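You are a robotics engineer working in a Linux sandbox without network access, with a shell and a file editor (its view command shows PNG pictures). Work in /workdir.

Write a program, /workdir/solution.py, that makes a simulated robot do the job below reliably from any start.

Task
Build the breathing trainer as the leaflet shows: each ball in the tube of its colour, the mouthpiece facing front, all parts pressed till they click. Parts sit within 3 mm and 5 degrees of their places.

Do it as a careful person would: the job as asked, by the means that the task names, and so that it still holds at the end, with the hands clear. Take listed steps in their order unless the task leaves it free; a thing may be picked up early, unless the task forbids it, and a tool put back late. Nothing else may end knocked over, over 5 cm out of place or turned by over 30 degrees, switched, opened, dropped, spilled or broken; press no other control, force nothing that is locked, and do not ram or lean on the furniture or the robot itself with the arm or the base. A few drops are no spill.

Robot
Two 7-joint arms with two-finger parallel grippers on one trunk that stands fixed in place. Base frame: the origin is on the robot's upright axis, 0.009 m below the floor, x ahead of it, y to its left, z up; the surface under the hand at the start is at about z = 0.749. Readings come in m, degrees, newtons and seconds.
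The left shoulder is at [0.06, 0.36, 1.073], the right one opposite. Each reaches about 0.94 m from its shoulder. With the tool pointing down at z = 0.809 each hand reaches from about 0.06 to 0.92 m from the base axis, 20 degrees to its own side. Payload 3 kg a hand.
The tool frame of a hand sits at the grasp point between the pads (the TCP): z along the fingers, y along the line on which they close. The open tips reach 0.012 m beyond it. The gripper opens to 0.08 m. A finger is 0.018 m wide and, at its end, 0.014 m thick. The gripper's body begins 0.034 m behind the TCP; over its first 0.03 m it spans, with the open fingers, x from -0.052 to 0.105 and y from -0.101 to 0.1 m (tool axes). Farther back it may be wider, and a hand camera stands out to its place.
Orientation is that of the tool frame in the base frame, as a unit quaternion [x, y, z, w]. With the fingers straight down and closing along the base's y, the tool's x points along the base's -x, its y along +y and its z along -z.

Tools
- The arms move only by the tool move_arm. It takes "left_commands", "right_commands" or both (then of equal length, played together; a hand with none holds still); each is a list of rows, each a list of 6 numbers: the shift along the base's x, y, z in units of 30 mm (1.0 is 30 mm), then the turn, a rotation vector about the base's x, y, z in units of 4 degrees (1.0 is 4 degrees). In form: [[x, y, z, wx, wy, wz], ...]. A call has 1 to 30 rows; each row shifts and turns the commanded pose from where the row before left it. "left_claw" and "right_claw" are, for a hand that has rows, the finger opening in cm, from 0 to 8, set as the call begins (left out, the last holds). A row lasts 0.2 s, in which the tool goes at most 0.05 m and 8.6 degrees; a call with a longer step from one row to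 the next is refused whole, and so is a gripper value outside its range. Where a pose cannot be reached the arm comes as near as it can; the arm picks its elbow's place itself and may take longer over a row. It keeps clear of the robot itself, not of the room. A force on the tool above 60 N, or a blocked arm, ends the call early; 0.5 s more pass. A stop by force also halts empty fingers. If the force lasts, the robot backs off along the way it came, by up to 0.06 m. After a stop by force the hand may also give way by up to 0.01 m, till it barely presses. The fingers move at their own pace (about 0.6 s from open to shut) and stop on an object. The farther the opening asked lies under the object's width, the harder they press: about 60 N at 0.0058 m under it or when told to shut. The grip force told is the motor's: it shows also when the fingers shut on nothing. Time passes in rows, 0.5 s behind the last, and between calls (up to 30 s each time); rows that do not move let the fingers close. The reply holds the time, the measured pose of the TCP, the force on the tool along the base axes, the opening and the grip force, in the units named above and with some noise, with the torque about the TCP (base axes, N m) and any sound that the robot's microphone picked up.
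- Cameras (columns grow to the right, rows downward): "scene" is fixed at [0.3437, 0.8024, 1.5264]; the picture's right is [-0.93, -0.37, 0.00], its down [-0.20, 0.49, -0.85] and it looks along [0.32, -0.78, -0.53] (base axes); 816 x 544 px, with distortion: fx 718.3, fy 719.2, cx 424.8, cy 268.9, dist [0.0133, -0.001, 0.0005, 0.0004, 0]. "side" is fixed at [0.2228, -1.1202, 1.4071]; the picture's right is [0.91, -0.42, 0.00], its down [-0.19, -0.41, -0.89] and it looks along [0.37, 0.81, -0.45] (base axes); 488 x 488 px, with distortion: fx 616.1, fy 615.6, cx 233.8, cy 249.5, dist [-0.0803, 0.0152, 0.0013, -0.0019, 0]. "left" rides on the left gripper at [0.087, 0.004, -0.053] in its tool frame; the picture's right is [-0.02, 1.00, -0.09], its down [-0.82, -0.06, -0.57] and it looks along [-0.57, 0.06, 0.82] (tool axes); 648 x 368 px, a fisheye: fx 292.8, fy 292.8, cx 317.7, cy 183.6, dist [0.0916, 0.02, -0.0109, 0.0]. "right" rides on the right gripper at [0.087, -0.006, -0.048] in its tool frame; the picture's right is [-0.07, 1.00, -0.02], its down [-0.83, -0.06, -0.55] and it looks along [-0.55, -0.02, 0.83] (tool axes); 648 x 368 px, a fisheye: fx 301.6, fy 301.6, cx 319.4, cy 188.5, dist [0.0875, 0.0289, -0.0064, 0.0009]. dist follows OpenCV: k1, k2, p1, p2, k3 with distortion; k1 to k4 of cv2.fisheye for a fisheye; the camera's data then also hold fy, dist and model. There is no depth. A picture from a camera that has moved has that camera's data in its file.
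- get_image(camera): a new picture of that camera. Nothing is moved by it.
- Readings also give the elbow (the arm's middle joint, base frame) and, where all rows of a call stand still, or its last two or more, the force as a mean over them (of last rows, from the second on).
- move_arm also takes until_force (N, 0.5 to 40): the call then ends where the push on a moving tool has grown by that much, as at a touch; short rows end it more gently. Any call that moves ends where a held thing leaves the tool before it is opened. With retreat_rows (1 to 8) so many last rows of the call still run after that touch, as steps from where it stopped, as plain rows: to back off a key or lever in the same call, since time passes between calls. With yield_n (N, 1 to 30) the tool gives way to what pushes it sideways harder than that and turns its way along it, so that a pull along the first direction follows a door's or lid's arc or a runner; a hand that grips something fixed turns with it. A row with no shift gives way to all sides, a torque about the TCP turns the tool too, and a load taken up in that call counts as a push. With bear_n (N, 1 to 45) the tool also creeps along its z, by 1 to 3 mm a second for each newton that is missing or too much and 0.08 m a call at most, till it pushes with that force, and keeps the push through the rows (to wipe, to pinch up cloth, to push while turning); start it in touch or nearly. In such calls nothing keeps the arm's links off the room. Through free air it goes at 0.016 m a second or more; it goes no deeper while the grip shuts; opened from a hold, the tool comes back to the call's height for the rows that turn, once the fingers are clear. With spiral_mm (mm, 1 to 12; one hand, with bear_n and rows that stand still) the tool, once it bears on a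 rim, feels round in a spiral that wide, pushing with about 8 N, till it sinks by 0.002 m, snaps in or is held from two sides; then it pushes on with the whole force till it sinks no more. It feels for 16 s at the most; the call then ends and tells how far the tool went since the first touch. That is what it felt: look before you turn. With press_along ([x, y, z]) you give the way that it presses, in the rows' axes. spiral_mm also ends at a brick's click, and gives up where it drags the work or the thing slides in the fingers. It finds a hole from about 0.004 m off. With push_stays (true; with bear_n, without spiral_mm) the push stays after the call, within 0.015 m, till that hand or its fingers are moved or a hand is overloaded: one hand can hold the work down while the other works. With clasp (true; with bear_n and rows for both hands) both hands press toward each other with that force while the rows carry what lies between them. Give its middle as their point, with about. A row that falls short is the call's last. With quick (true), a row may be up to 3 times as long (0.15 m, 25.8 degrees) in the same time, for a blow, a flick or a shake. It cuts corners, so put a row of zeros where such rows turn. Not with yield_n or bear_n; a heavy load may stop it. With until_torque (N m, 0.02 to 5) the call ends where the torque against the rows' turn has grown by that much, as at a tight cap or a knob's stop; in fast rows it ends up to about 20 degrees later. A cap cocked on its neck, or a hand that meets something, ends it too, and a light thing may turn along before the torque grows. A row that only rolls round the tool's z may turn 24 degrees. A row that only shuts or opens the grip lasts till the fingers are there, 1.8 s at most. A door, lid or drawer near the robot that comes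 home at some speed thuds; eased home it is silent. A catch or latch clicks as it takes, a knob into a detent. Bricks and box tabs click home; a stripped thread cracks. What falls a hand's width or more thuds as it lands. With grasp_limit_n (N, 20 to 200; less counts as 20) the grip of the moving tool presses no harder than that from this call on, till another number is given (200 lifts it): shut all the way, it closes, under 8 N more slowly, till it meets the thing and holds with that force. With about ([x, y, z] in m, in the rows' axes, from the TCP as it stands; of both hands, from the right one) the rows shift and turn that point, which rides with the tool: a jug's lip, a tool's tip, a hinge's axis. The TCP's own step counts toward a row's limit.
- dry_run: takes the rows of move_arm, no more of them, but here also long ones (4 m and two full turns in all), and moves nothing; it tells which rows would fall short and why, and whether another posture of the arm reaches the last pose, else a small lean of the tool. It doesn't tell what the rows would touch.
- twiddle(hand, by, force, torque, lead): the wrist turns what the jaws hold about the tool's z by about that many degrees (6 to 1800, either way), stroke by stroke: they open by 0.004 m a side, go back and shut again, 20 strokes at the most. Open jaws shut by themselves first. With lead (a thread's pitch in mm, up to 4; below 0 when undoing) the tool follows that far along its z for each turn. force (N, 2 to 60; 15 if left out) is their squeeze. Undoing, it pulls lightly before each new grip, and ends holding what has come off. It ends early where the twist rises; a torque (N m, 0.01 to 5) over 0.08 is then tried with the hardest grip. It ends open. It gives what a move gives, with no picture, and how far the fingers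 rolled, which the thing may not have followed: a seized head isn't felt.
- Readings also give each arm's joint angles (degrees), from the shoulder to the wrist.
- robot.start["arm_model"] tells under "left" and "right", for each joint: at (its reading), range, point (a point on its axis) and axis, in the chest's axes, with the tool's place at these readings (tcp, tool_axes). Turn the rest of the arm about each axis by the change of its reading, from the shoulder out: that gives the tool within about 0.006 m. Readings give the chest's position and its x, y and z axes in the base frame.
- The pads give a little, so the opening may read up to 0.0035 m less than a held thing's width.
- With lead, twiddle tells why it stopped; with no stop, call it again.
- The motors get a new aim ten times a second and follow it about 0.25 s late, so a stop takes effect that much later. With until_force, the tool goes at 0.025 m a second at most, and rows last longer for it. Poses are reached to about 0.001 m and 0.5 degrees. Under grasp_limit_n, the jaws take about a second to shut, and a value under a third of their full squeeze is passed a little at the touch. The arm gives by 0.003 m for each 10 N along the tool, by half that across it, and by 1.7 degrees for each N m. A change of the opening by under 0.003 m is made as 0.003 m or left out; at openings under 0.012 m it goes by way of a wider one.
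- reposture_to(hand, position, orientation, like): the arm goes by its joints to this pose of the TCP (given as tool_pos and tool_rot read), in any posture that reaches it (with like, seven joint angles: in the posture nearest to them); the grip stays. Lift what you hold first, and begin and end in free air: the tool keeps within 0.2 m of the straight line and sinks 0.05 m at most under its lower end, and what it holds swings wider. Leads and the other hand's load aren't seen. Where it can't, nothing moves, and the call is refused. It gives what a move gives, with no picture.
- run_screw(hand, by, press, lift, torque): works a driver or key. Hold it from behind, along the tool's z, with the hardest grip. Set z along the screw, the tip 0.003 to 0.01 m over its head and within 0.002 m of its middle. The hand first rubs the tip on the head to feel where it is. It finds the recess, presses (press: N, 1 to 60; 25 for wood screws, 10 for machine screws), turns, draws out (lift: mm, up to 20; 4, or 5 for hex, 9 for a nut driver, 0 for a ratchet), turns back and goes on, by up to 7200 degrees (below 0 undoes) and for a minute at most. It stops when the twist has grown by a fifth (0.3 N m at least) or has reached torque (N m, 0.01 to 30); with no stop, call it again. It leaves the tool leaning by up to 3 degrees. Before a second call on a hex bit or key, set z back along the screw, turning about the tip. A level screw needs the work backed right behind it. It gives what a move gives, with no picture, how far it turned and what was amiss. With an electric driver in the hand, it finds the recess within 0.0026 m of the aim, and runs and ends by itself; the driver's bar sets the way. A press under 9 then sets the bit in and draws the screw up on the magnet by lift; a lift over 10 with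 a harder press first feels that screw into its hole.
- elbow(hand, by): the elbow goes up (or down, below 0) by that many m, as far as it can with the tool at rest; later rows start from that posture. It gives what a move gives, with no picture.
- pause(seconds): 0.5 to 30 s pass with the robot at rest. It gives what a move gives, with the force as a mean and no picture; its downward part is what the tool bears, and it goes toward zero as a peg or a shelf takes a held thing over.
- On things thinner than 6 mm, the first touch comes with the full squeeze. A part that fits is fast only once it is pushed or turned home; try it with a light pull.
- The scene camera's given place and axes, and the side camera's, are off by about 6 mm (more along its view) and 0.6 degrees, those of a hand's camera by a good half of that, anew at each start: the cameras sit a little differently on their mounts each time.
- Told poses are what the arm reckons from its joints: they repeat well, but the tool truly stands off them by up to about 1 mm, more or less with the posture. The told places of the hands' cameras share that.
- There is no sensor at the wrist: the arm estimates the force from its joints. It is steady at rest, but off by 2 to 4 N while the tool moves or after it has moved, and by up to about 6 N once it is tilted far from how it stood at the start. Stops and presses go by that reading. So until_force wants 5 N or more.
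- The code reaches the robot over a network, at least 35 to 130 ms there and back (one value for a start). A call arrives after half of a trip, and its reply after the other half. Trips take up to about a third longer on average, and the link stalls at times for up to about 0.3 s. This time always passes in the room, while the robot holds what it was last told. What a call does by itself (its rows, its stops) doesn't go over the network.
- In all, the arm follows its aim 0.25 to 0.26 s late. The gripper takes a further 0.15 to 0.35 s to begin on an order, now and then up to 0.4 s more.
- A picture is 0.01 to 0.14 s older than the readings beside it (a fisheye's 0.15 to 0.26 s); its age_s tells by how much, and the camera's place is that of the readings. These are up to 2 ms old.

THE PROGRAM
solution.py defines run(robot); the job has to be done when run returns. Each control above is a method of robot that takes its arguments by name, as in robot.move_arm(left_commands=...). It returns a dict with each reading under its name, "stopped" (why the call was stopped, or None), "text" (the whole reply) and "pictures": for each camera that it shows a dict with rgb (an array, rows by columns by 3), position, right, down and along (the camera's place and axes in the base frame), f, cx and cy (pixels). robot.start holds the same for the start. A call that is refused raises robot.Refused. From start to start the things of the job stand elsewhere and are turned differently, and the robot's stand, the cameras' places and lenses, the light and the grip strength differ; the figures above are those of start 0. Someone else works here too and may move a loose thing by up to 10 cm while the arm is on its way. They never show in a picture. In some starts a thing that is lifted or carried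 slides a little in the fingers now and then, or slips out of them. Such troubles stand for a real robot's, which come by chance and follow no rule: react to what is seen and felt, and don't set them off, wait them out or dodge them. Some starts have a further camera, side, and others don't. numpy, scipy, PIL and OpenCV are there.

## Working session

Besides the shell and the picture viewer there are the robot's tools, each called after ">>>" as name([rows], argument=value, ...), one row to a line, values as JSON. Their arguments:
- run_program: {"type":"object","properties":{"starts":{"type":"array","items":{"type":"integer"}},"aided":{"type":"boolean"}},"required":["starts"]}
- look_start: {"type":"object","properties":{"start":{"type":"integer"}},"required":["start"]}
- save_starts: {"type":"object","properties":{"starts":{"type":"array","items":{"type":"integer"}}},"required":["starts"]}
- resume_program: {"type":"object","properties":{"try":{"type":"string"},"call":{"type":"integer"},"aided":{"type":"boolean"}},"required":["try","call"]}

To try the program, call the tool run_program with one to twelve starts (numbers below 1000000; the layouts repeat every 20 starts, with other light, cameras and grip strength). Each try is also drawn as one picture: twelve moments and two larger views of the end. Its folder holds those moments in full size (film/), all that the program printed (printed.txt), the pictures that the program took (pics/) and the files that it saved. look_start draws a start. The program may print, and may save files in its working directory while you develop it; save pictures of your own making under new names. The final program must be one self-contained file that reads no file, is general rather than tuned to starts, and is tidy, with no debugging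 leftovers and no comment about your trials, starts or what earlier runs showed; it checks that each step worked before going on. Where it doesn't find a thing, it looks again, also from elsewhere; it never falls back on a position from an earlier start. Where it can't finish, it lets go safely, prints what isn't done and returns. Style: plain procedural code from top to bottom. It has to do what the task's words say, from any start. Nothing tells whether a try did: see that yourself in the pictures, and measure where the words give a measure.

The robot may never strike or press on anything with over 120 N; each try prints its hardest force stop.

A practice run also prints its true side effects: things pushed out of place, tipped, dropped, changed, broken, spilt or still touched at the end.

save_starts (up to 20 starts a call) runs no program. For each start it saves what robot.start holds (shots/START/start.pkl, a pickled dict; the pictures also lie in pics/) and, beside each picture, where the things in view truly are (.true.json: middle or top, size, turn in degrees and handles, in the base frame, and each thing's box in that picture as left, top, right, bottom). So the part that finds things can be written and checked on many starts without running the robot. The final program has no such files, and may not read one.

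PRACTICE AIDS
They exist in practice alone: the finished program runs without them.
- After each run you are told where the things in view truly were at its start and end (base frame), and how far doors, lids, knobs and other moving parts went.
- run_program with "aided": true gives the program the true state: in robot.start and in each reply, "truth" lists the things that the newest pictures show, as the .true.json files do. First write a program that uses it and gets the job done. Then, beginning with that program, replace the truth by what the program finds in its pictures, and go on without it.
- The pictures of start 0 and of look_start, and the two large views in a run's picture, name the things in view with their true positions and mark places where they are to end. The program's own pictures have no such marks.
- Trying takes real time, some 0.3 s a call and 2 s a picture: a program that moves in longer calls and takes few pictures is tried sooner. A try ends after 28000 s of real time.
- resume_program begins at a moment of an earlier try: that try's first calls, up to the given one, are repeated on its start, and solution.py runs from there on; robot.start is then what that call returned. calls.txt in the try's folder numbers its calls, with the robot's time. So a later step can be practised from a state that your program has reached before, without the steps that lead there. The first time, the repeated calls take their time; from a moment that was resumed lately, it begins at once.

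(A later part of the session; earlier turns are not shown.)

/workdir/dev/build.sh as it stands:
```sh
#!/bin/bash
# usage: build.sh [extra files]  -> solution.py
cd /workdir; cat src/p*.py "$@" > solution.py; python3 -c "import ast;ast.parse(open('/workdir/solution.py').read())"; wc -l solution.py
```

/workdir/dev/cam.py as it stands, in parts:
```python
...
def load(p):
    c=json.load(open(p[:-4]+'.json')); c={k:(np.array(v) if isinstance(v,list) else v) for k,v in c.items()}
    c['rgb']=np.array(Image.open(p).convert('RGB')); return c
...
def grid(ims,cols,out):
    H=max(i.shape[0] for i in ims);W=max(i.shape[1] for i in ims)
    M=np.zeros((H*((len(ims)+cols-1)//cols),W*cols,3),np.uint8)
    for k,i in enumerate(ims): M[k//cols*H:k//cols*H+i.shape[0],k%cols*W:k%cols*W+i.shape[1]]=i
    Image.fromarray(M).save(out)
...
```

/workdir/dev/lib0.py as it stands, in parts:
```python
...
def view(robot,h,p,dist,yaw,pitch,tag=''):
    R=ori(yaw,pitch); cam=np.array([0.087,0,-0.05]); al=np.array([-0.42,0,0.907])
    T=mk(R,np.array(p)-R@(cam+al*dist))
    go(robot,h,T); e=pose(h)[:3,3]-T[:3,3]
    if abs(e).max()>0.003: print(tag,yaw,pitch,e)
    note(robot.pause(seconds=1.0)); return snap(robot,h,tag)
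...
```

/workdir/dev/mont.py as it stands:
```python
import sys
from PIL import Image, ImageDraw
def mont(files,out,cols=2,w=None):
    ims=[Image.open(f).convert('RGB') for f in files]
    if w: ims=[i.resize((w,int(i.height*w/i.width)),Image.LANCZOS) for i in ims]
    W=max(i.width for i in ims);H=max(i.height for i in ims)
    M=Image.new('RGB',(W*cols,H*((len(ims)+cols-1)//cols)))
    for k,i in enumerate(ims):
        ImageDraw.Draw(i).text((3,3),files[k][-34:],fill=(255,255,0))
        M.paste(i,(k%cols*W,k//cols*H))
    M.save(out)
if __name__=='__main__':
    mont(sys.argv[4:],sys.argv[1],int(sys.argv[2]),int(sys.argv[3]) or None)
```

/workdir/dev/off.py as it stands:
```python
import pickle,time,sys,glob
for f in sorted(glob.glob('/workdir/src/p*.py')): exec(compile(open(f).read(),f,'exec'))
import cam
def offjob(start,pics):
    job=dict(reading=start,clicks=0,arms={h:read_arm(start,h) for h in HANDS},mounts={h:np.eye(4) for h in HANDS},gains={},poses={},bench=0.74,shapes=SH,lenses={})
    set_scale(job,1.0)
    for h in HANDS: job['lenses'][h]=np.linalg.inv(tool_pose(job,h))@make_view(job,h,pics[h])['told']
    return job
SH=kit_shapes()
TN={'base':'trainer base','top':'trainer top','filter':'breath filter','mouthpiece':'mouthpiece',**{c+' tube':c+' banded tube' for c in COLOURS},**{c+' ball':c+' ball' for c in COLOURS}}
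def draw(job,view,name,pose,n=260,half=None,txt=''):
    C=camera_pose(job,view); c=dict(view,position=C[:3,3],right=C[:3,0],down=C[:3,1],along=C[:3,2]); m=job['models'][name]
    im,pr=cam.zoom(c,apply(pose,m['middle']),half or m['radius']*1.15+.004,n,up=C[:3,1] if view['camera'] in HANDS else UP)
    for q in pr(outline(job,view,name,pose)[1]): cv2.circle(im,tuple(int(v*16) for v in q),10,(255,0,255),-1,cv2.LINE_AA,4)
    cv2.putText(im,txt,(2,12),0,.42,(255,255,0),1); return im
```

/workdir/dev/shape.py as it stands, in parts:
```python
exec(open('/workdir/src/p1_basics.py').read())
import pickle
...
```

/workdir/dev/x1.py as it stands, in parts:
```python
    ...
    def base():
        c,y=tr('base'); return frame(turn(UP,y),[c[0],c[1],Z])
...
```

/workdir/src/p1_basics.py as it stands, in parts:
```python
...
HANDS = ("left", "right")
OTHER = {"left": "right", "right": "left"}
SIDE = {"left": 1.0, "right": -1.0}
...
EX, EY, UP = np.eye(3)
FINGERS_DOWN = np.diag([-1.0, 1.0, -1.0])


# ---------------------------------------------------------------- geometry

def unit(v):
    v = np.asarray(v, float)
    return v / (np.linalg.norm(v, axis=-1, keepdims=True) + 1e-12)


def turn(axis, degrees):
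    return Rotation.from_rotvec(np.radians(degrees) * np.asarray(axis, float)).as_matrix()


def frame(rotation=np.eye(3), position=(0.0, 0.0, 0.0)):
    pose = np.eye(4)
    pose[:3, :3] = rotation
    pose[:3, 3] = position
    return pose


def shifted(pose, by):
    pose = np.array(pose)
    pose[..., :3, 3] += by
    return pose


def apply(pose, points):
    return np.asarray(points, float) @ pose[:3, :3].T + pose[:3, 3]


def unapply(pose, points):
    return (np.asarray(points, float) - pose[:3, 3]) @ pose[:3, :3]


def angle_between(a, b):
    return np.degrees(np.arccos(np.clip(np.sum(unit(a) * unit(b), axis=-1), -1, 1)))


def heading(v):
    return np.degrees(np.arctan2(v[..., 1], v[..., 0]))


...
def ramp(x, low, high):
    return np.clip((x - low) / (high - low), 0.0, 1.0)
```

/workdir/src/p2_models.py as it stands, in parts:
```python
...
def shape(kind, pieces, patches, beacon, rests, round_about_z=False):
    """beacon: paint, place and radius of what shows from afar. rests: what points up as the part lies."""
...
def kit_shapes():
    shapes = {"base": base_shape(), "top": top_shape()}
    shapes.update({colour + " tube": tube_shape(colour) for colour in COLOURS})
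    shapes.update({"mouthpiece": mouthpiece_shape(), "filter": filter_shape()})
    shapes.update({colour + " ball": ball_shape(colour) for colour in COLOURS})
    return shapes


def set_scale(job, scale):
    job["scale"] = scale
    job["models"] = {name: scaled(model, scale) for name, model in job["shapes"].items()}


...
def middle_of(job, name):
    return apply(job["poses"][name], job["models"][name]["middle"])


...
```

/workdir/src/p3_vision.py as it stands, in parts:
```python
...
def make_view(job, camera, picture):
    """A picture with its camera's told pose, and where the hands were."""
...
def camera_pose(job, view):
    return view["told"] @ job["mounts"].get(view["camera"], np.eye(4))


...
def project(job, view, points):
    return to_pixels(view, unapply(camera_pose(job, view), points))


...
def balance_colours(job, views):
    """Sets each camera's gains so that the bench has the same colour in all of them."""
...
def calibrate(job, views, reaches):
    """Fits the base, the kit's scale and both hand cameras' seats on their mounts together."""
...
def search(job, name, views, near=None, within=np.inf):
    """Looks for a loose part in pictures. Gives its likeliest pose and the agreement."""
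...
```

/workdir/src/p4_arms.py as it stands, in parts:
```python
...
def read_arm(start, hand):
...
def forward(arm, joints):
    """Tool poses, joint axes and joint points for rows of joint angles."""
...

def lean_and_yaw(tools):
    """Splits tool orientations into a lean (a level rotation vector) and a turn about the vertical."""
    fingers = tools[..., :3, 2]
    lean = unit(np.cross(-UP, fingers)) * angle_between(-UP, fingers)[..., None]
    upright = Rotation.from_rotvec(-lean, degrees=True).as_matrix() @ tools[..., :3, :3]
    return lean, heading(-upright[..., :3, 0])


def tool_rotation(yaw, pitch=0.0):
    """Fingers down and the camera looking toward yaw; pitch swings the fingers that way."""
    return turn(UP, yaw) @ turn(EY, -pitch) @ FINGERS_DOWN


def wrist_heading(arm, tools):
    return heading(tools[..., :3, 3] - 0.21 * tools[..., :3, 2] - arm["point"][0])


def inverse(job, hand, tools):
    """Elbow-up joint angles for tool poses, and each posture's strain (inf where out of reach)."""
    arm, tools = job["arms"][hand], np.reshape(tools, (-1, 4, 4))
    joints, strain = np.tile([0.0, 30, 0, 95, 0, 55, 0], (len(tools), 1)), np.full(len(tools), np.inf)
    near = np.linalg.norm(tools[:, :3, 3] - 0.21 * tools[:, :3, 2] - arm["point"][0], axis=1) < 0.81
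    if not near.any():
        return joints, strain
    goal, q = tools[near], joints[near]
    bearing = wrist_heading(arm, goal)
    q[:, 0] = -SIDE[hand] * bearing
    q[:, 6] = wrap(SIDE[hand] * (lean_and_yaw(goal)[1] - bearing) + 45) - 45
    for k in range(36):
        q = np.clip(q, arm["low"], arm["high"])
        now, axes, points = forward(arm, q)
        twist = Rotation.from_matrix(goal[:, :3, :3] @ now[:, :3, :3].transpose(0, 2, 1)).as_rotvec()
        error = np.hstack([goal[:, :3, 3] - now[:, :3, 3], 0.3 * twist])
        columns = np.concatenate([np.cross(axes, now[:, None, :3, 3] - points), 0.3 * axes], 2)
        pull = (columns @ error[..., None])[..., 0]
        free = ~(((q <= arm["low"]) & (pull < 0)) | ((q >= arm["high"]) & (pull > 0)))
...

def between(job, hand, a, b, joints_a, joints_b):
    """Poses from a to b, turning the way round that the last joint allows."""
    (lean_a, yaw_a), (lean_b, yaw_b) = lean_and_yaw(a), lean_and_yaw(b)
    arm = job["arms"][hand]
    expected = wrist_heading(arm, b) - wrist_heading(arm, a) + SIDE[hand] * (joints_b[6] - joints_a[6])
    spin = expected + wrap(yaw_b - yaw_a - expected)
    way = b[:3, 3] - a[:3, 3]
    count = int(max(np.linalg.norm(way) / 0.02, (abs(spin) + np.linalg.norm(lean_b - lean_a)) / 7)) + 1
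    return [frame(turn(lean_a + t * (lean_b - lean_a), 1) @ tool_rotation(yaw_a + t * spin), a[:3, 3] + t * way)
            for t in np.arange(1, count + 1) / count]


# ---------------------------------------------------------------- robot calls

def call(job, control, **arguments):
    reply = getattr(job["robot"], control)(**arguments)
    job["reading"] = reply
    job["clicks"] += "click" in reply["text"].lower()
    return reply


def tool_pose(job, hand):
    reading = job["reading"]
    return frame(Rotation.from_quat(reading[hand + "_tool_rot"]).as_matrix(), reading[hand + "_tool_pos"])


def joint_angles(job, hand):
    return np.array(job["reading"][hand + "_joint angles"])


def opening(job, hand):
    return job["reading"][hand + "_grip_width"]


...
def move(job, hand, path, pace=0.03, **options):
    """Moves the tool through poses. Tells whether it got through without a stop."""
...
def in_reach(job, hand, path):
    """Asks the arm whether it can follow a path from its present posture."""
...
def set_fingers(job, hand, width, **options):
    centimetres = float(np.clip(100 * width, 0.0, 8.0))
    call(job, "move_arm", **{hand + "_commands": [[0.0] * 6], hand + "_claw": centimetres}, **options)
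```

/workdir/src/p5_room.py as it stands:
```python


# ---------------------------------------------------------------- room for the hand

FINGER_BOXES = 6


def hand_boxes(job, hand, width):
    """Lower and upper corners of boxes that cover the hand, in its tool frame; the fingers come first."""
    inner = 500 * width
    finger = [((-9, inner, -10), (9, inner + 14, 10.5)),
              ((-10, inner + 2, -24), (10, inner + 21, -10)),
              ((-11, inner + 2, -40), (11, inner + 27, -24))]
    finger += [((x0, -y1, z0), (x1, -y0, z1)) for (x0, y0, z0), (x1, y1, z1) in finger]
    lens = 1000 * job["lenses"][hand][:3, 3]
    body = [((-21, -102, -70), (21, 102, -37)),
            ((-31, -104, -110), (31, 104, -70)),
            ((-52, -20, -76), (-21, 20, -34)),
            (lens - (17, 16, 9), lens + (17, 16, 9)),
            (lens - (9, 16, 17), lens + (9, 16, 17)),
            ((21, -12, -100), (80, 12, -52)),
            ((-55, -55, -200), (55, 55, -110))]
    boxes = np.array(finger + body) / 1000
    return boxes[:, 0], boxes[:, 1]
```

```bash
cd /workdir && cut -c1-400 runs/009_start17/printed.txt | head -75
```

```text
0.0010285714285714284 0.733
post [ 754.4 -153.8  830.6] [-0.6  0.2  1.8] 12.3  None
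   TRUTH base [0.629, -0.089, 0.792] -90.0 0 [0.733, 0.851]
yellow tube [764.4 100.  825.5] [-0.1  0.3  0.3] 29.1  None
   TRUTH yellow tube [0.643, -0.089, 0.819] -107.0 0 [0.765, 0.873]
deck z tool 851.2857142857142
yellow tube touch [643.9 -88.9 837.1] [0.4 0.9 1. ] 29.1 stopped in row 13 None
bear [647.4 -92.1 835.7] [-3.8  4.8 44.6] 29.1  snap
      ['heard: snap']
rest [647.5 -92.2 835.7] [-3.7  4.9 44.8] 29.1  None
   TRUTH yellow tube [0.647, -0.092, 0.797] -107.0 0 [0.743, 0.851]
GO left [ 0.649 -0.092  0.98 ] True [0.] 0.0283 None
   TRUTH yellow tube [0.648, -0.091, 0.797] -107.0 0 [0.743, 0.851]
   TRUTH base [0.633, -0.092, 0.792] -90.0 0 [0.733, 0.851]
red tube [804.4  26.2 826.2] [ 0.4  1.7 -0.6] 29.7  None
   TRUTH red tube [0.648, -0.051, 0.819] -137.0 1 [0.764, 0.873]
deck z tool 851.2857142857142
red tube touch [648.3 -51.2 851. ] [0.9 0.7 0.8] 29.7 stopped in row 7  None
spiral [653.1 -51.1 836.6] [-1.2  2.2  3.9] 29.7 stopped in row 3  snap
      ['the left tool went since the first touch: [0.005, 0.0011, -0.0145]', 'heard: snap', 'stopped in row 3 (left hand): it sank and bears again, or is held from two sides; the commanded pose is now the measured one']
rest [653.  -50.8 836.6] [0.  1.7 0.5] 29.7  None
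   TRUTH red tube [0.653, -0.051, 0.797] -136.0 0 [0.743, 0.851]
   TRUTH red tube [0.653, -0.051, 0.797] -136.0 0 [0.743, 0.851]
   TRUTH base [0.639, -0.095, 0.792] -89.0 0 [0.733, 0.851]
(np.float64(0.16750707104610005), 30, 60)
green tube [676.6  41.2 748.4] [0.2 3.  3.1] 0.0  None
   TRUTH green tube [0.785, -0.02, 0.748] -124.0 90 [0.728, 0.768]
green tube touch [ 654.9 -138.9  851.5] [1.7 0.8 0.3] 0.0 stopped in row 6  None
  step 1.5 [ 654.5 -139.1  851.8] [2.  1.3 2.4] 0.0  None
  step 3.0 [ 655.  -139.3  851.7] [0.9 1.2 6.5] 0.0  None
  step 4.5 [ 655.7 -139.4  851.6] [0.3 1.5 8.8] 0.0  None
  step 6.0 [ 655.5 -139.3  851.6] [ 1.9  0.3 11.6] 0.0  None
  step 7.5 [ 655.6 -139.4  851.5] [ 1.5  0.7 13.4] 0.0  None
  step 9.0 [ 655.7 -139.4  851.5] [ 0.   1.5 17.5] 0.0  None
  step 10.5 [ 655.7 -139.4  851.5] [-0.7  1.9 19.4] 0.0  None
  step 12.0 [ 655.9 -139.5  851.4] [-2.   2.8 23.4] 0.0  None
  step 13.5 [ 656.2 -139.8  851.2] [-2.1  2.7 25.5] 0.0  None
  step 15.0 [ 656.6 -140.   851.2] [-2.2  2.7 27.2] 0.0  None
  step 16.5 [ 656.7 -140.   851.1] [-2.4  1.9 30.4] 0.0  None
  step 18.0 [ 656.7 -140.   851.1] [-3.3  2.4 32.5] 0.0  None
  step 19.5 [ 656.9 -140.1  851.1] [-4.   2.8 36.1] 0.0  None
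  step 21.0 [ 656.9 -140.1  851.1] [-3.6  3.9 37.9] 0.0  None
back [ 654.9 -139.3  851.7] [1.7 0.4 4.2] 0.0  None
   TRUTH green tube [0.785, -0.02, 0.748] -124.0 90 [0.728, 0.768]
   TRUTH green tube [0.785, -0.02, 0.748] -124.0 90 [0.728, 0.768]
   TRUTH base [0.637, -0.098, 0.792] -92.0 0 [0.733, 0.851]
yellow ball [ 694.5 -313.4  757.2] [-0.8  0.4  0.9] 20.4  None
   TRUTH yellow ball [0.652, -0.099, 0.863] -122.0 44 [0.845, 0.881]
drop [651.7 -98.1 866.8] [-0.2  0.9  1.3] 30.3  None
   TRUTH yellow ball [0.652, -0.099, 0.754] -122.0 44 [0.736, 0.772]
red ball [ 764.6 -378.1  757. ] [-1.5  0.4  3.7] 20.4  None
   TRUTH red ball [0.654, -0.053, 0.864] 17.0 2 [0.853, 0.876]
drop [653.5 -55.  868.3] [-1.1  0.5  1.8] 30.3  thud
   TRUTH red ball [0.654, -0.053, 0.754] 17.0 4 [0.742, 0.766]
green ball [ 702.6 -340.4  759.2] [-1.3  0.5  0.1] 20.4  None
   TRUTH green ball [0.65, -0.142, 0.864] -9.0 3 [0.853, 0.876]
drop [ 649.6 -142.7  867. ] [-1.3 -0.6  1.7] 30.3  thud
   TRUTH green ball [0.65, -0.142, 0.754] -9.0 3 [0.743, 0.766]
top [ 509.8 -386.4  745.8] [-0.6 -0.9  0. ] 59.7  None
   TRUTH top [0.662, -0.098, 0.869] -92.0 0 [0.86, 0.879]
post top z tool 864.6571428571428
top touch [662.4 -98.1 856.3] [-1.3  1.4  1.2] 59.7 stopped in row 11 None
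  step 1.5 [662.4 -98.  856.2] [-1.6  1.2  2.9] 59.7  None
  step 3.0 [662.7 -97.9 856.1] [-0.7  1.9  6.5] 59.7  None
  step 4.5 [662.2 -98.3 855.1] [-2.5  1.2  8.1] 59.7  snap
back [662.4 -98.2 855.1] [-2.4  1.1  4.3] 59.7  None
   TRUTH top [0.663, -0.098, 0.853] -92.0 0 [0.843, 0.862]
   TRUTH top [0.663, -0.098, 0.853] -92.0 0 [0.843, 0.862]
filter [ 616.9 -400.8  759.2] [-0.9  0.2  1.8] 48.6  None
   TRUTH filter [0.602, -0.096, 0.802] -173.0 0 [0.777, 0.827]
filter touch [601.4 -95.3 795.5] [-1.  -0.4  1. ] 48.6 stopped in row 7  None
  step 1.5 [601.2 -95.5 793.8] [-0.4 -0.2  1.2] 48.6  None
  step 3.0 [601.3 -95.6 792.8] [-0.5 -0.2  1.8] 48.6  None
  step 4.5 [601.5 -95.5 791.4] [-0.1  0.2  1.7] 48.6  None
  step 6.0 [601.4 -95.6 789.7] [0.7 0.2 2.4] 48.6  None
```

```bash
cd /workdir
python3 - <<'E'
import sys; sys.path.insert(0,'dev')
exec(open('dev/off.py').read())
st=pickle.load(open('shots/17/start.pkl','rb'))
job=offjob(st,st['pictures'])
for h in HANDS:
    a=job['arms'][h]; T,ax,pt=forward(a,np.array([st[h+'_joint angles']])); print(unapply(T[0],pt[0]).round(3)); print(a['range'])
t=time.time(); T=np.array([frame(tool_rotation(y,p),[.65,0,.8]) for y in range(0,360,10) for p in range(-60,61,4)]); q,s=inverse(job,'left',T); print(len(T),time.time()-t,np.isfinite(s).mean())
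print(st.keys())
E
python3 dev/mont.py v/a.png 2 648 $(ls runs/009_start17/pics/*.png | sed -n '3p;14p;19p;22p;25p;27p')
```

```text
[[ 0.42   0.285 -0.042]
 [ 0.42   0.285 -0.042]
 [ 0.44   0.297 -0.357]
 [ 0.372  0.251 -0.363]
 [ 0.073  0.049 -0.207]
 [ 0.073  0.049 -0.207]
 [-0.    -0.    -0.1  ]]
[[-164.  164.]
 [ -99.   99.]
 [-164.  164.]
 [   6.  174.]
 [-164.  164.]
 [ -33.  179.]
 [-209.  119.]]
[[ 0.488  0.052 -0.02 ]
 [ 0.488  0.052 -0.02 ]
 [ 0.534  0.057 -0.333]
 [ 0.453  0.048 -0.345]
 [ 0.087  0.009 -0.207]
 [ 0.087  0.009 -0.207]
 [ 0.     0.    -0.1  ]]
[[-164.  164.]
 [ -99.   99.]
 [-164.  164.]
 [   6.  174.]
 [-164.  164.]
 [ -33.  179.]
 [-209.  119.]]
1116 0.24816632270812988 0.8297491039426523
dict_keys(['stopped', 'text', 'time', 'left_tool_pos', 'left_tool_rot', 'left_ft_force', 'left_ft_torque', 'left_grip_width', 'left_grasp_force', 'left_joint angles', 'left_elbow', 'right_tool_pos', 'right_tool_rot', 'right_ft_force', 'right_ft_torque', 'right_grip_width', 'right_grasp_force', 'right_joint angles', 'right_elbow', 'chest position', 'chest axes', 'pictures', 'arm_model'])
```

View /workdir/v/a.png

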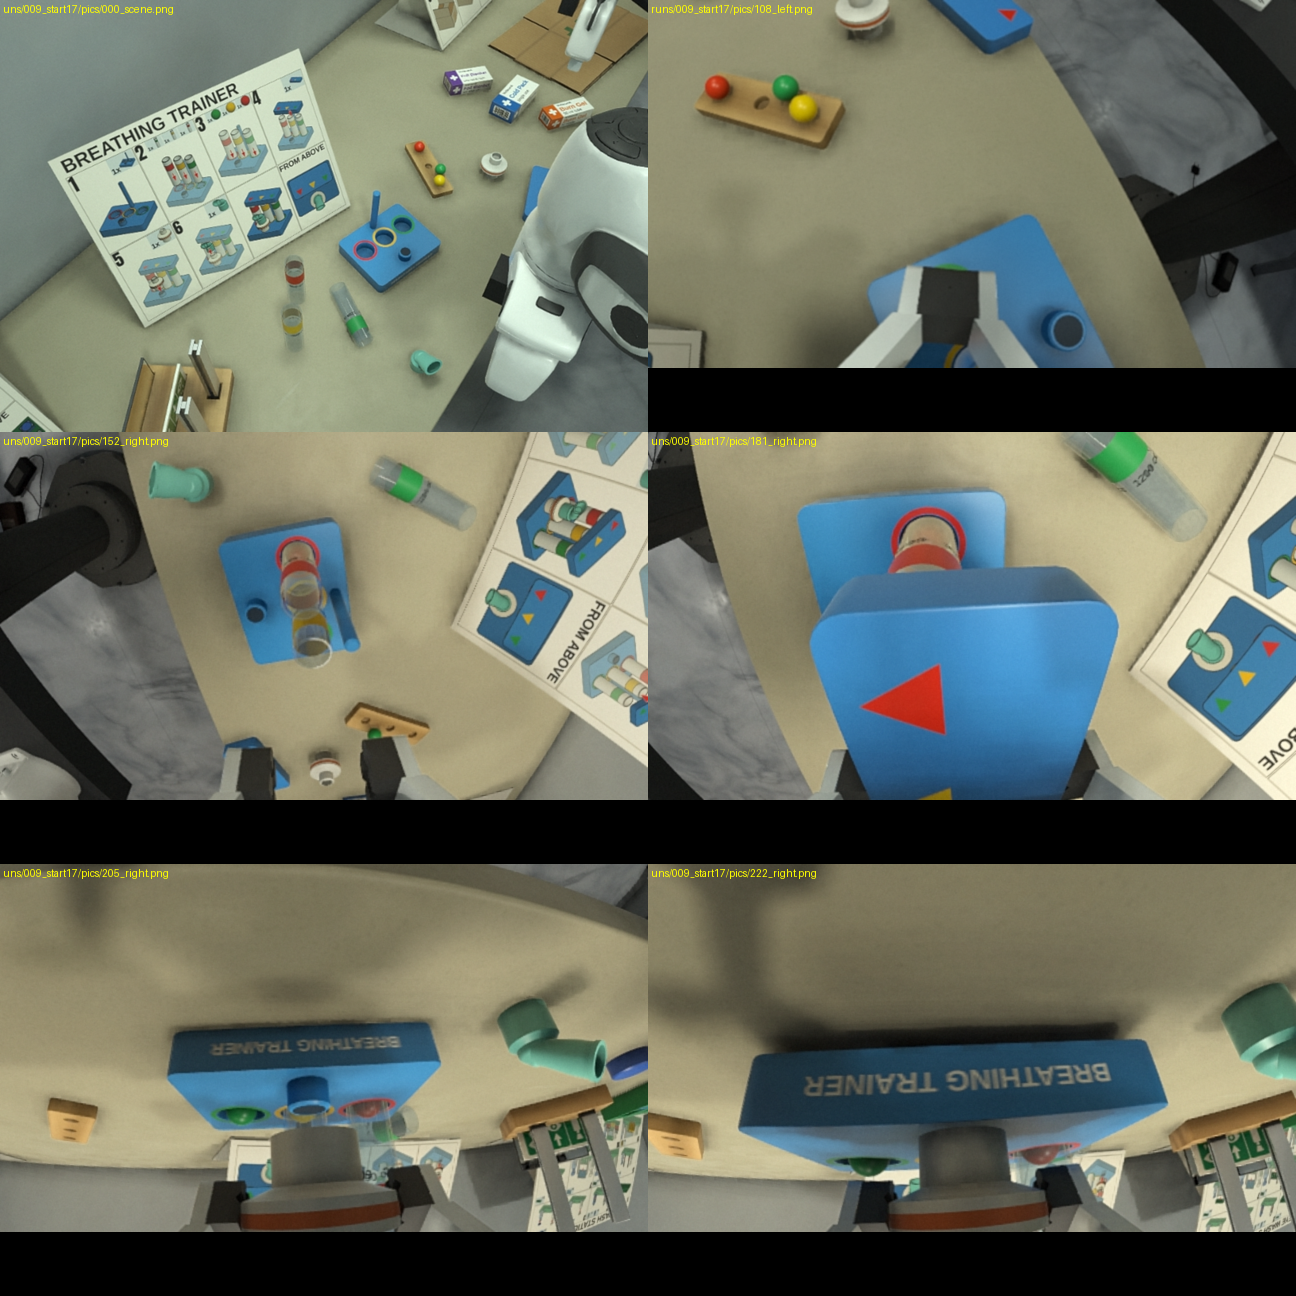

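```bash
cd /workdir && python3 - <<'E'
s=open('src/p4_arms.py').read()
a=s.index("def between("); b=s.index("# ---------------------------------------------------------------- robot calls")
open('dev/between.py','w').write(s[a:b])
s=s[:a]+s[b:]
s=s.replace('''    job["clicks"] += "click" in reply["text"].lower()
''','''    job["clicks"] += any(sound in str(reply.get("heard")) for sound in ("snap", "click"))
''')
s=s.replace('''def lean_and_yaw(tools):
    """Splits tool orientations into a lean (a level rotation vector) and a turn about the vertical."""
    fingers = tools[..., :3, 2]
    lean = unit(np.cross(-UP, fingers)) * angle_between(-UP, fingers)[..., None]
    upright = Rotation.from_rotvec(-lean, degrees=True).as_matrix() @ tools[..., :3, :3]
    return lean, heading(-upright[..., :3, 0])
''','''def lean_of(tools):
    return angle_between(-UP, tools[..., :3, 2])


def yaw_of(tools):
    """The turn about the vertical that is left when a tool's lean is taken back."""
    lean = unit(np.cross(-UP, tools[..., :3, 2])) * lean_of(tools)[..., None]
    return heading(-(turn(lean, -1.0) @ tools[..., :3, :3])[..., 0])
''')
s=s.replace('''def wrist_heading(arm, tools):
    return heading(tools[..., :3, 3] - 0.21 * tools[..., :3, 2] - arm["point"][0])
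''','''def shoulder_to_wrist(arm, tools):
    return tools[..., :3, 3] - 0.207 * tools[..., :3, 2] - arm["point"][0]
''')
s=s.replace('np.linalg.norm(tools[:, :3, 3] - 0.21 * tools[:, :3, 2] - arm["point"][0], axis=1) < 0.81','np.linalg.norm(shoulder_to_wrist(arm, tools), axis=1) < 0.81')
s=s.replace("bearing = wrist_heading(arm, goal)","bearing = heading(shoulder_to_wrist(arm, goal))").replace("lean_and_yaw(goal)[1]","yaw_of(goal)")
s+='''

def take_picture(job, camera):
    call(job, "pause", seconds=0.8)  # a picture is older than the readings beside it
    return make_view(job, camera, job["robot"].get_image(camera=camera)["pictures"][camera])
'''
open('src/p4_arms.py','w').write(s)
s=open('src/p1_basics.py').read()
s=s.replace('''FINGERS_DOWN = np.diag([-1.0, 1.0, -1.0])
''','''FINGERS_DOWN = np.diag([-1.0, 1.0, -1.0])


class Setback(Exception):
    """A step did not work as planned."""
''')
open('src/p1_basics.py','w').write(s)
E
cat >> src/p5_room.py <<'E'


def stereo_points(job, views):
    """Points on textured surfaces, from a picture and others taken a few centimetres beside it."""
    u, v = np.meshgrid(np.arange(-262, 262) / 250, np.arange(-154, 154) / 250)
    angle, eye = np.hypot(u, v), camera_pose(job, views[0])
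    rays = np.dstack([u * np.sinc(angle / np.pi), v * np.sinc(angle / np.pi), np.cos(angle)]) @ eye[:3, :3].T
    few_rays = cv2.resize(rays, None, fx=0.25, fy=0.25, interpolation=cv2.INTER_AREA)
    roots = [np.sqrt(view["rgb"].astype(np.float32) + 10) for view in views]
    details = [cv2.GaussianBlur(root, (0, 0), 0.8) - cv2.GaussianBlur(root, (0, 0), 2.5) for root in roots]

    def laid_on_rays(k, nearness):
        pixels = project(job, views[k], eye[:3, 3] + few_rays / nearness).astype(np.float32)
        return cv2.remap(details[k], cv2.resize(pixels, None, fx=4, fy=4), None, cv2.INTER_LINEAR)

    def energy(image):
        return cv2.blur(image * image, (7, 7))[::2, ::2].sum(2)

    first, levels = laid_on_rays(0, 1.0), np.arange(0.05, 8.5, 0.07)
    costs = np.array([sum(energy(laid_on_rays(k, level) - first) for k in range(1, len(views))) for level in levels])
    best, least = costs.argmin(0), costs.min(0)
    rival = np.where(np.abs(np.arange(len(levels))[:, None, None] - best) > 3, costs, np.inf).min(0)
    own = (first[::2, ::2] ** 2).sum(2)
    sure = ((least < 0.8 * energy(first)) & (rival > 2 * least) & (best > 15) & (best < len(levels) - 1)
            & (own > 0.7 * energy(first)) & (own > 8 * np.median(own)))
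    before, here, after = (costs[(best[sure] + k,) + np.nonzero(sure)] for k in (-1, 0, 1))
    nearness = levels[best[sure]] + 0.035 * (before - after) / (before - 2 * here + after + 1e-9)
    return eye[:3, 3] + rays[::2, ::2][sure] / nearness[:, None]


def thinned(points, spacing):
    return points[np.unique(np.round(points / spacing), axis=0, return_index=True)[1]]


def obstacles(job, but=()):
    """Points on the clutter and on the parts."""
    return np.vstack([job["clutter"]] + [apply(pose, job["models"][name]["skin"])
                                         for name, pose in job["poses"].items() if name not in but])


def lowest_point(boxes, tools):
    low, high = boxes
    upward = tools[:, 2, :3]
    return tools[:, 2, 3] + (upward @ (low + high).T - np.abs(upward) @ (high - low).T).min(1) / 2


def clearance(boxes, tools, points, enough=0.03):
    """For each tool pose, the least gap between points and boxes that ride on the tool."""
    low, high = boxes
    middle, half = (low.min(0) + high.max(0)) / 2, (high.max(0) - low.min(0)) / 2 + enough
    gaps = np.full(len(tools), enough)
    for k, tool in enumerate(tools):
        local = unapply(tool, points)
        for axis in (2, 0, 1):
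            local = local[np.abs(local[:, axis] - middle[axis]) < half[axis]]
        beyond = np.maximum(low.T[..., None] - local.T[:, None], local.T[:, None] - high.T[..., None])
        gaps[k] = (np.linalg.norm(np.maximum(beyond, 0), axis=0) + np.minimum(beyond.max(0), 0)).min(initial=enough)
    return gaps


def arm_clearance(job, hand, joints, points):
    """For each posture, the least gap that wrist and forearm leave to points and to the bench."""
    tools, _, places = forward(job["arms"][hand], joints)
    line = [tools[:, :3, 3] - 0.21 * tools[:, :3, 2]] + list(np.linspace(places[:, 4], places[:, 3], 6)[:4])
    gaps = cKDTree(points).query(line, eps=0.05, distance_upper_bound=0.13)[0]
    return np.minimum(gaps, np.array(line)[..., 2] - job["bench"]).min(0) - 0.085


# ---------------------------------------------------------------- moving about

def loaded_boxes(job, hand):
    """The hand's boxes and one round what it holds."""
    low, high = hand_boxes(job, hand, opening(job, hand))
    if hand not in job["held"]:
        return low, high
    name, in_hand = job["held"][hand]
    corners = apply(in_hand, job["models"][name]["corners"])
    return np.vstack([low, corners.min(0)]), np.vstack([high, corners.max(0)])


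def overhead(job, hand, tool, height):
    """A reachable pose at a height over a tool pose, drawn in as far as needed, and its joint angles."""
    inward = -unit(shoulder_to_wrist(job["arms"][hand], tool) * [1, 1, 0])
    tools = np.array([shifted(tool, UP * max(0.0, height - tool[2, 3]) + inward * pull)
                      for pull in (0.0, 0.01, 0.025, -0.025, 0.05, -0.05, 0.1)])
    joints, strain = inverse(job, hand, tools)
    k = np.isfinite(strain).argmax()
    return tools[k], joints[k], np.isfinite(strain[k])


def way_to(job, hand, goal):
    """The lowest free way up, across and down to a pose, and the joint angles before it goes down."""
    start, boxes = tool_pose(job, hand), loaded_boxes(job, hand)
    points = thinned(obstacles(job, [name for name, _ in job["held"].values()]), 0.006)
    ways = []
    for height in np.append(np.arange(min(start[2, 3], goal[2, 3]), job["bench"] + 0.4, 0.03), job["bench"] + 0.4):
        (a, joints_a, can_a), (b, joints_b, can_b) = (overhead(job, hand, tool, height) for tool in (start, goal))
        joints = np.linspace(joints_a, joints_b, int(np.abs((joints_b - joints_a) / [3, 3, 3, 3, 6, 6, 6]).max()) + 2)
        across = forward(job["arms"][hand], joints)[0]
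        across[0], across[-1] = a, b
        gap = min(clearance(boxes, across, points).min(), lowest_point(boxes, across).min() - job["bench"],
                  arm_clearance(job, hand, joints, points).min() + 0.01) - 0.02 * (not (can_a and can_b))
        ways.append((gap, list(across), joints_b))
        if gap > 0.022:
            break
    return max(ways, key=lambda way: way[0])


def steer(job, hand, goal, **options):
    """Goes straight to a pose and takes out what is left of the error."""
    for _ in range(3):
        if not move(job, hand, [goal], **options):
            raise Setback("the %s hand was stopped on its way" % hand)
        tool = tool_pose(job, hand)
        if np.linalg.norm(tool[:3, 3] - goal[:3, 3]) < 0.0015 and np.abs(tool - goal).max() < 0.015:
            return
    raise Setback("the %s hand falls short of a pose" % hand)


def travel(job, hand, goal):
    """Takes a hand to a pose, over whatever stands between."""
    gap, across, joints = way_to(job, hand, goal)
    if gap < -0.005:
        raise Setback("there is no free way for the %s hand" % hand)
    if not in_reach(job, hand, across + [goal]):
        high = [overhead(job, hand, tool, max(job["bench"] + 0.3, tool[2, 3] + 0.05)) for tool in (across[0], across[-1])]
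        move(job, hand, [high[0][0]])
        call(job, "reposture_to", hand=hand, position=high[1][0][:3, 3].tolist(), like=high[1][1].tolist(),
             orientation=Rotation.from_matrix(high[1][0][:3, :3]).as_quat().tolist())
        across = across[-1:]
    if not move(job, hand, across):
        raise Setback("the %s hand was stopped on its way" % hand)
    steer(job, hand, goal, until_force=12)


def park(job, hand):
    place = frame(tool_rotation(0), (0.38, 0.47 * SIDE[hand], job["bench"] + 0.3))
    if np.abs(tool_pose(job, hand) - place).max() > 0.02:
        travel(job, hand, place)
E
cat > src/p6_find.py <<'E'


# ---------------------------------------------------------------- looking

STATIONS = ((0.56, 0.42, 1.03), (0.56, 0.14, 1.03), (0.69, 0.09, 1.02), (0.72, 0.32, 1.02))


def viewpoints(job, hand, point, distance):
    """Free tool poses from which a hand's camera sees a point: poses, directions of the camera and costs."""
    lens, tools, costs = job["lenses"][hand], [], []
    for yaw in range(0, 360, 20):
        for pitch in range(-30, 46, 15):
            rotation = tool_rotation(yaw, pitch)
            for aside, stretch in ((0, 1), (0, 1.35), (-0.4, 1), (0.4, 1), (0, 1.8)):
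                target = apply(lens, unit([aside, -0.05, 1]) * distance * stretch)
                tools.append(frame(rotation, point - rotation @ target))
                costs.append(abs(aside) + 1.5 * (stretch - 1) + abs(pitch) / 150)
    tools, costs = np.array(tools), np.array(costs)
    high = tools[:, 2, 3] > job["bench"] + 0.06
    tools, costs = tools[high], costs[high]
    joints, strain = inverse(job, hand, tools)
    able = np.argsort(costs + strain)[:min(250, np.isfinite(strain).sum())]
    tools, costs, points = tools[able], (costs + strain)[able], thinned(obstacles(job), 0.01)
    gaps = np.minimum(clearance(hand_boxes(job, hand, 0.08), tools, points), arm_clearance(job, hand, joints[able], points))
    sights = unit((tools @ lens)[:, :3, 3] - point)
    around = points[np.abs(np.linalg.norm(points - point, axis=1) - 0.13) < 0.07] - point
    screened = (unit(around) @ sights.T > np.cos(np.radians(10))).any(0)
    costs += 0.5 * screened + np.abs(angle_between(sights, UP) - 35) / 40
    return tools[gaps > 0.025], sights[gaps > 0.025], costs[gaps > 0.025]


def look(job, point, count, distance=0.2, hands=HANDS, side=(0.0, 0.0, 0.0)):
    """Pictures of a point from unlike directions, by the hand that gets the best ones."""
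    tours = []
    for hand in hands:
        tools, sights, costs = viewpoints(job, hand, point, distance)
        costs, chosen = costs - sights @ side, []
        total = np.linalg.norm(tool_pose(job, hand)[:3, 3] - point)
        for _ in range(count if len(tools) else 0):
            chosen.append(costs.argmin())
            total += costs.min()
            costs = costs + 1.5 * ramp(angle_between(sights, sights[chosen[-1]]), 55, 0)
        if chosen:
            rolls = inverse(job, hand, tools[chosen])[0][:, 6]
            tours.append((total, hand, tools[chosen][np.argsort(rolls * np.sign(rolls.mean() - joint_angles(job, hand)[6]))]))
    if not tours:
        return []
    _, hand, tools = min(tours, key=lambda tour: tour[0])
    park(job, OTHER[hand])
    views = []
    for tool in tools:
        travel(job, hand, tool)
        if opening(job, hand) < 0.07:
            set_fingers(job, hand, 0.08)
        views.append(take_picture(job, hand))
    return views


def sweep(job, offsets):
    """Pictures of the whole bench from above: at each station, one for each offset."""
    groups = []
    for hand in HANDS:
        park(job, OTHER[hand])
        for station in STATIONS:
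            groups.append([])
            for offset in offsets:
                travel(job, hand, frame(tool_rotation(0, -10), np.add(station, offset) * [1, SIDE[hand], 1]))
                groups[-1].append(take_picture(job, hand))
    return groups


def start_job(robot):
    job = {"robot": robot, "reading": robot.start, "clicks": 0, "bench": 0.74, "shapes": kit_shapes(),
           "poses": {}, "held": {}, "seated": [], "gains": {}, "clutter": np.zeros((1, 3)),
           "arms": {hand: read_arm(robot.start, hand) for hand in HANDS},
           "mounts": {hand: np.eye(4) for hand in HANDS}}
    job["lenses"] = {hand: np.linalg.inv(tool_pose(job, hand)) @ make_view(job, hand, robot.start["pictures"][hand])["told"]
                     for hand in HANDS}
    set_scale(job, 1.0)
    return job
E
cat > dev/collect2.py <<'E'
import pickle,time
def run(robot):
    job=start_job(robot); TR={}; g0=robot.get_image
    global take_picture
    def take_picture(job,camera):
        call(job,'pause',seconds=.8); r=robot.get_image(camera=camera)
        for t in r.get('truth',[]): TR[t['name']+str(t['centre'] if 'post' in t['name'] else '')]=t
        return make_view(job,camera,r['pictures'][camera])
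    t=time.process_time()
    groups=sweep(job,[(0,0,0),(-.04,0,0),(0,.04,0)]); V=sum(groups,[]); balance_colours(job,V)
    job['poses']['base'],q=search(job,'base',[g[0] for g in groups]); q1=calibrate(job,[g[0] for g in groups],(8,6,4,3)); t1=time.process_time()
    P=np.vstack([stereo_points(job,g) for g in groups]); P=P[(P[:,2]>job['bench']+.015)&(P[:,0]>.45)]; P=thinned(P,.005)
    job['clutter']=P[cKDTree(P).query(P,8)[0][:,-1]<.012]; t2=time.process_time()
    cal=[]
    try:
        for h in HANDS[::-1]: cal+=look(job,apply(job['poses']['base'],[0,0,.03]),4,.24,[h])
    except Setback as e: print(e)
    print(round(q,2),round(q1,2),len(job['clutter']),round(t1-t),round(t2-t1),round(time.process_time()-t2))
    del job['robot'],job['shapes'],job['models']
    pickle.dump((job,groups,cal,TR),open('log.pkl','wb'))
E
dev/build.sh dev/collect2.py; df -h /workdir | tail -1
```

```text
1042 solution.py
/dev/vda        252G  1.8G   80G   3% /
```

>>> run_program(starts=[0,9], aided=true)

```text
start 0: the program ran to its end; ended at 183 s after 170 calls; force stops 0; side effects: none; picture: runs/010_start0/film.png
truly, at the start (base frame, m): trainer base middle [0.822, -0.112, 0.81], turned -15.0 degrees; red ball middle [0.84, -0.305, 0.77], turned 162.0 degrees; yellow ball middle [0.859, -0.341, 0.77], turned 35.0 degrees; green ball middle [0.878, -0.376, 0.77], turned -7.0 degrees; red banded tube middle [0.649, -0.004, 0.804], turned -111.0 degrees; yellow banded tube middle [0.853, 0.072, 0.764], turned 91.0 degrees; green banded tube middle [0.684, 0.056, 0.764], turned -23.0 degrees; trainer top middle [0.613, -0.362, 0.759], turned -80.0 degrees; breath filter middle [0.637, -0.202, 0.774], turned 93.0 degrees; mouthpiece middle [0.74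, -0.346, 0.763], turned -98.0 degrees; white dust cap middle [0.641, 0.257, 0.758], turned -70.0 degrees; blue dust cap middle [0.712, 0.224, 0.758], turned -44.0 degrees; burn gel box middle [0.614, -0.625, 0.764], turned -89.0 degrees; grooved post middle [0.793, 0.274, 0.833], turned -82.0 degrees; grooved post middle [0.784, 0.34, 0.833], turned -82.0 degrees; cold pack box middle [0.771, -0.614, 0.778], turned -40.0 degrees
truly, at the end (base frame, m): trainer base middle [0.822, -0.112, 0.81], turned -15.0 degrees; red ball middle [0.84, -0.305, 0.77], turned 162.0 degrees; yellow ball middle [0.859, -0.341, 0.77], turned 35.0 degrees; green ball middle [0.878, -0.376, 0.77], turned -7.0 degrees; red banded tube middle [0.649, -0.004, 0.804], turned -111.0 degrees; yellow banded tube middle [0.853, 0.072, 0.764], turned 91.0 degrees; green banded tube middle [0.684, 0.056, 0.764], turned -23.0 degrees; trainer top middle [0.613, -0.362, 0.759], turned -80.0 degrees; breath filter middle [0.637, -0.202, 0.774], turned 93.0 degrees; mouthpiece middle [0.74, -0.346, 0.763], turned -98.0 degrees; ball holder middle [0.859, -0.341, 0.755], turned -62.0 degrees; leaflet middle [1.07, -0.082, 0.882], turned -87.0 degrees; burn gel box middle [0.614, -0.625, 0.764], turned -89.0 degrees; blue dust cap middle [0.712, 0.224, 0.758], turned -44.0 degrees; foil blanket box middle [0.855, -0.556, 0.764], turned -41.0 degrees; grooved post middle [0.793, 0.274, 0.833], turned -82.0 degrees
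truly, parts that move: brown carton left bottom flap turns from 90 (shut) to 0 (open) degrees: 0 at the start, 0 to 0 on the way, 0 at the end
0.31 0.62 9809 3 8 1

start 9: the program ran to its end; ended at 202 s after 170 calls; force stops 0; side effects: none; picture: runs/010_start9/film.png
truly, at the start (base frame, m): trainer base middle [0.748, -0.188, 0.802], turned -103.0 degrees; red ball middle [0.746, -0.434, 0.77], turned 10.0 degrees; yellow ball middle [0.778, -0.346, 0.767], turned 98.0 degrees; green ball middle [0.767, -0.388, 0.767], turned -105.0 degrees; red banded tube middle [0.616, -0.102, 0.761], turned 13.0 degrees; yellow banded tube middle [0.741, 0.125, 0.761], turned 32.0 degrees; green banded tube middle [0.726, -0.078, 0.797], turned -110.0 degrees; trainer top middle [0.829, -0.017, 0.756], turned -87.0 degrees; breath filter middle [0.642, -0.456, 0.77], turned -177.0 degrees; mouthpiece middle [0.547, -0.498, 0.772], turned 153.0 degrees; brown carton left bottom flap middle [0.572, -0.827, 0.756], turned to 0.0 degrees (shut 90.0, open 0.0); brown carton front bottom flap middle [0.565, -0.862, 0.749], turned to 0.0 degrees (shut 90.0, open 0.0); blue eye cup middle [0.631, 0.311, 0.767], turned -149.0 degrees; eye pad box middle [0.724, 0.666, 0.778], turned -101.0 degrees; burn gel box middle [0.61, -0.676, 0.763], turned -44.0 degrees; top sign middle [0.752, 0.493, 0.772], turned -96.0 degrees
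truly, at the end (base frame, m): trainer base middle [0.748, -0.188, 0.802], turned -103.0 degrees; red ball middle [0.746, -0.434, 0.77], turned 10.0 degrees; yellow ball middle [0.778, -0.346, 0.767], turned 98.0 degrees; green ball middle [0.767, -0.388, 0.767], turned -105.0 degrees; red banded tube middle [0.616, -0.102, 0.761], turned 13.0 degrees; yellow banded tube middle [0.741, 0.125, 0.761], turned 32.0 degrees; green banded tube middle [0.726, -0.078, 0.797], turned -110.0 degrees; trainer top middle [0.829, -0.017, 0.756], turned -87.0 degrees; breath filter middle [0.642, -0.456, 0.77], turned -177.0 degrees; mouthpiece middle [0.547, -0.498, 0.772], turned 153.0 degrees; leaflet middle [1.023, -0.261, 0.88], turned -107.0 degrees; white dust cap middle [0.694, 0.187, 0.755], turned -143.0 degrees; ball holder middle [0.767, -0.388, 0.754], turned -105.0 degrees; small mirror middle [0.926, 0.236, 0.792], turned -142.0 degrees; grooved post middle [0.847, 0.285, 0.831], turned -142.0 degrees; blue dust cap middle [0.693, 0.274, 0.755], turned -117.0 degrees
truly, parts that move: brown carton left bottom flap turns from 90 (shut) to 0 (open) degrees: 0 at the start, 0 to 0 on the way, 0 at the end; brown carton front bottom flap turns from 90 (shut) to 0 (open) degrees: 0 at the start, 0 to 0 on the way, 0 at the end
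0.23 0.56 8167 4 9 1
```

```bash
cd /workdir; cat >> dev/off.py <<'E'
def loadlog(s):
    job,groups,cal,TR=pickle.load(open(sorted(glob.glob(f'/workdir/runs/01[012]_start{s}/log.pkl'))[-1],'rb'))
    job['shapes']=SH; set_scale(job,job['scale']); return job,groups,cal,TR
def cloudpic(job,P,res=.0022):
    im=np.zeros((int(.75/res),int(1.45/res),3),np.uint8); P=P[np.argsort(P[:,2])]
    r=((1.15-P[:,0])/res).astype(int); c=((.68-P[:,1])/res).astype(int); ok=(r>=0)&(r<im.shape[0])&(c>=0)&(c<im.shape[1])
    col=cv2.applyColorMap((np.sqrt(np.clip((P[:,2]-job['bench'])/.3,0,1))*255).astype(np.uint8)[None],cv2.COLORMAP_TURBO)[0][:,::-1]
    im[r[ok],c[ok]]=col[ok]; d=cv2.dilate(im,np.ones((2,2))); return np.where(im.any(2,keepdims=True),im,d)
E
cat > dev/t3.py <<'E'
exec(open('/workdir/dev/off.py').read())
ims=[]
for s in map(int,sys.argv[1:]):
    job,groups,cal,TR=loadlog(s)
    print(calibrate(job,[g[0] for g in groups]+cal,(10,7,4,3,2,2)),job['scale'],TR['trainer base']['size'][0]/.14,(middle_of(job,'base')-TR['trainer base']['centre'])*1000)
    Ps=[stereo_points(job,g) for g in groups]; P=np.vstack(Ps); P=P[P[:,2]>job['bench']+.006]
    ims.append(cloudpic(job,P))
    trees=[cKDTree(p) for p in Ps]; n=sum((t.query(P,distance_upper_bound=.007)[0]<1).astype(int) for t in trees)
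    ims.append(cloudpic(job,P[n>=2]))
cam.grid(ims,2,'v/a.png')
E
python3 dev/t3.py 0 9; grep -c reposture runs/010*/calls.txt
```

```text
0.7873004434067269 1.0466258121688283 1.0499999999999998 [-0.4584752   0.28002715 -0.88988385]
0.6898573108327687 0.9402153826541814 0.9428571428571428 [-0.14675494 -0.32550702 -0.36378058]
runs/010_start0/calls.txt:0
runs/010_start9/calls.txt:0
```

View /workdir/v/a.png

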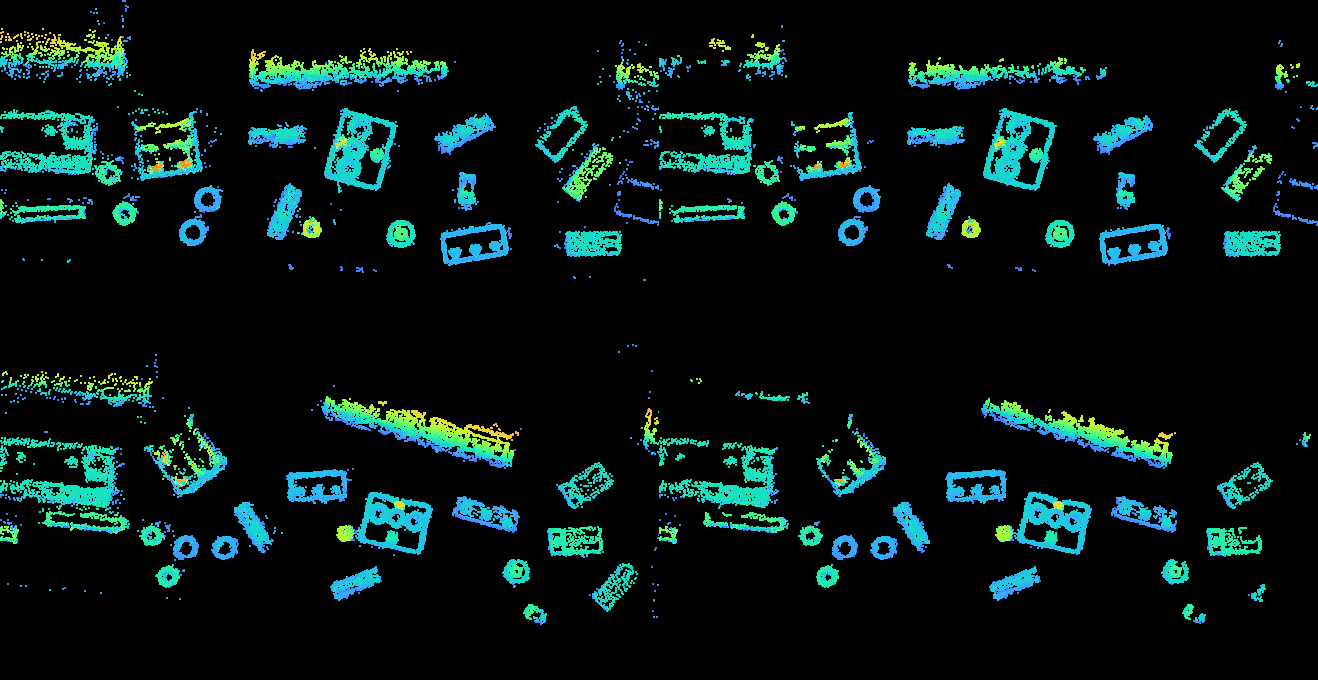

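```bash
cd /workdir && python3 - <<'E'
s=open('src/p6_find.py').read()
s=s.replace('STATIONS = ((0.56, 0.42, 1.03), (0.56, 0.14, 1.03), (0.69, 0.09, 1.02), (0.72, 0.32, 1.02))','STATIONS = (((0.54, 0.44, 1.03), -10), ((0.55, 0.16, 1.03), -10), ((0.69, 0.09, 1.02), 2), ((0.70, 0.34, 1.02), 0))')
s=s.replace("for station in STATIONS:","for station, pitch in STATIONS:").replace("frame(tool_rotation(0, -10), np.add","frame(tool_rotation(0, pitch), np.add")
open('src/p6_find.py','w').write(s)
E
dev/build.sh dev/collect2.py
```

```text
1042 solution.py
```

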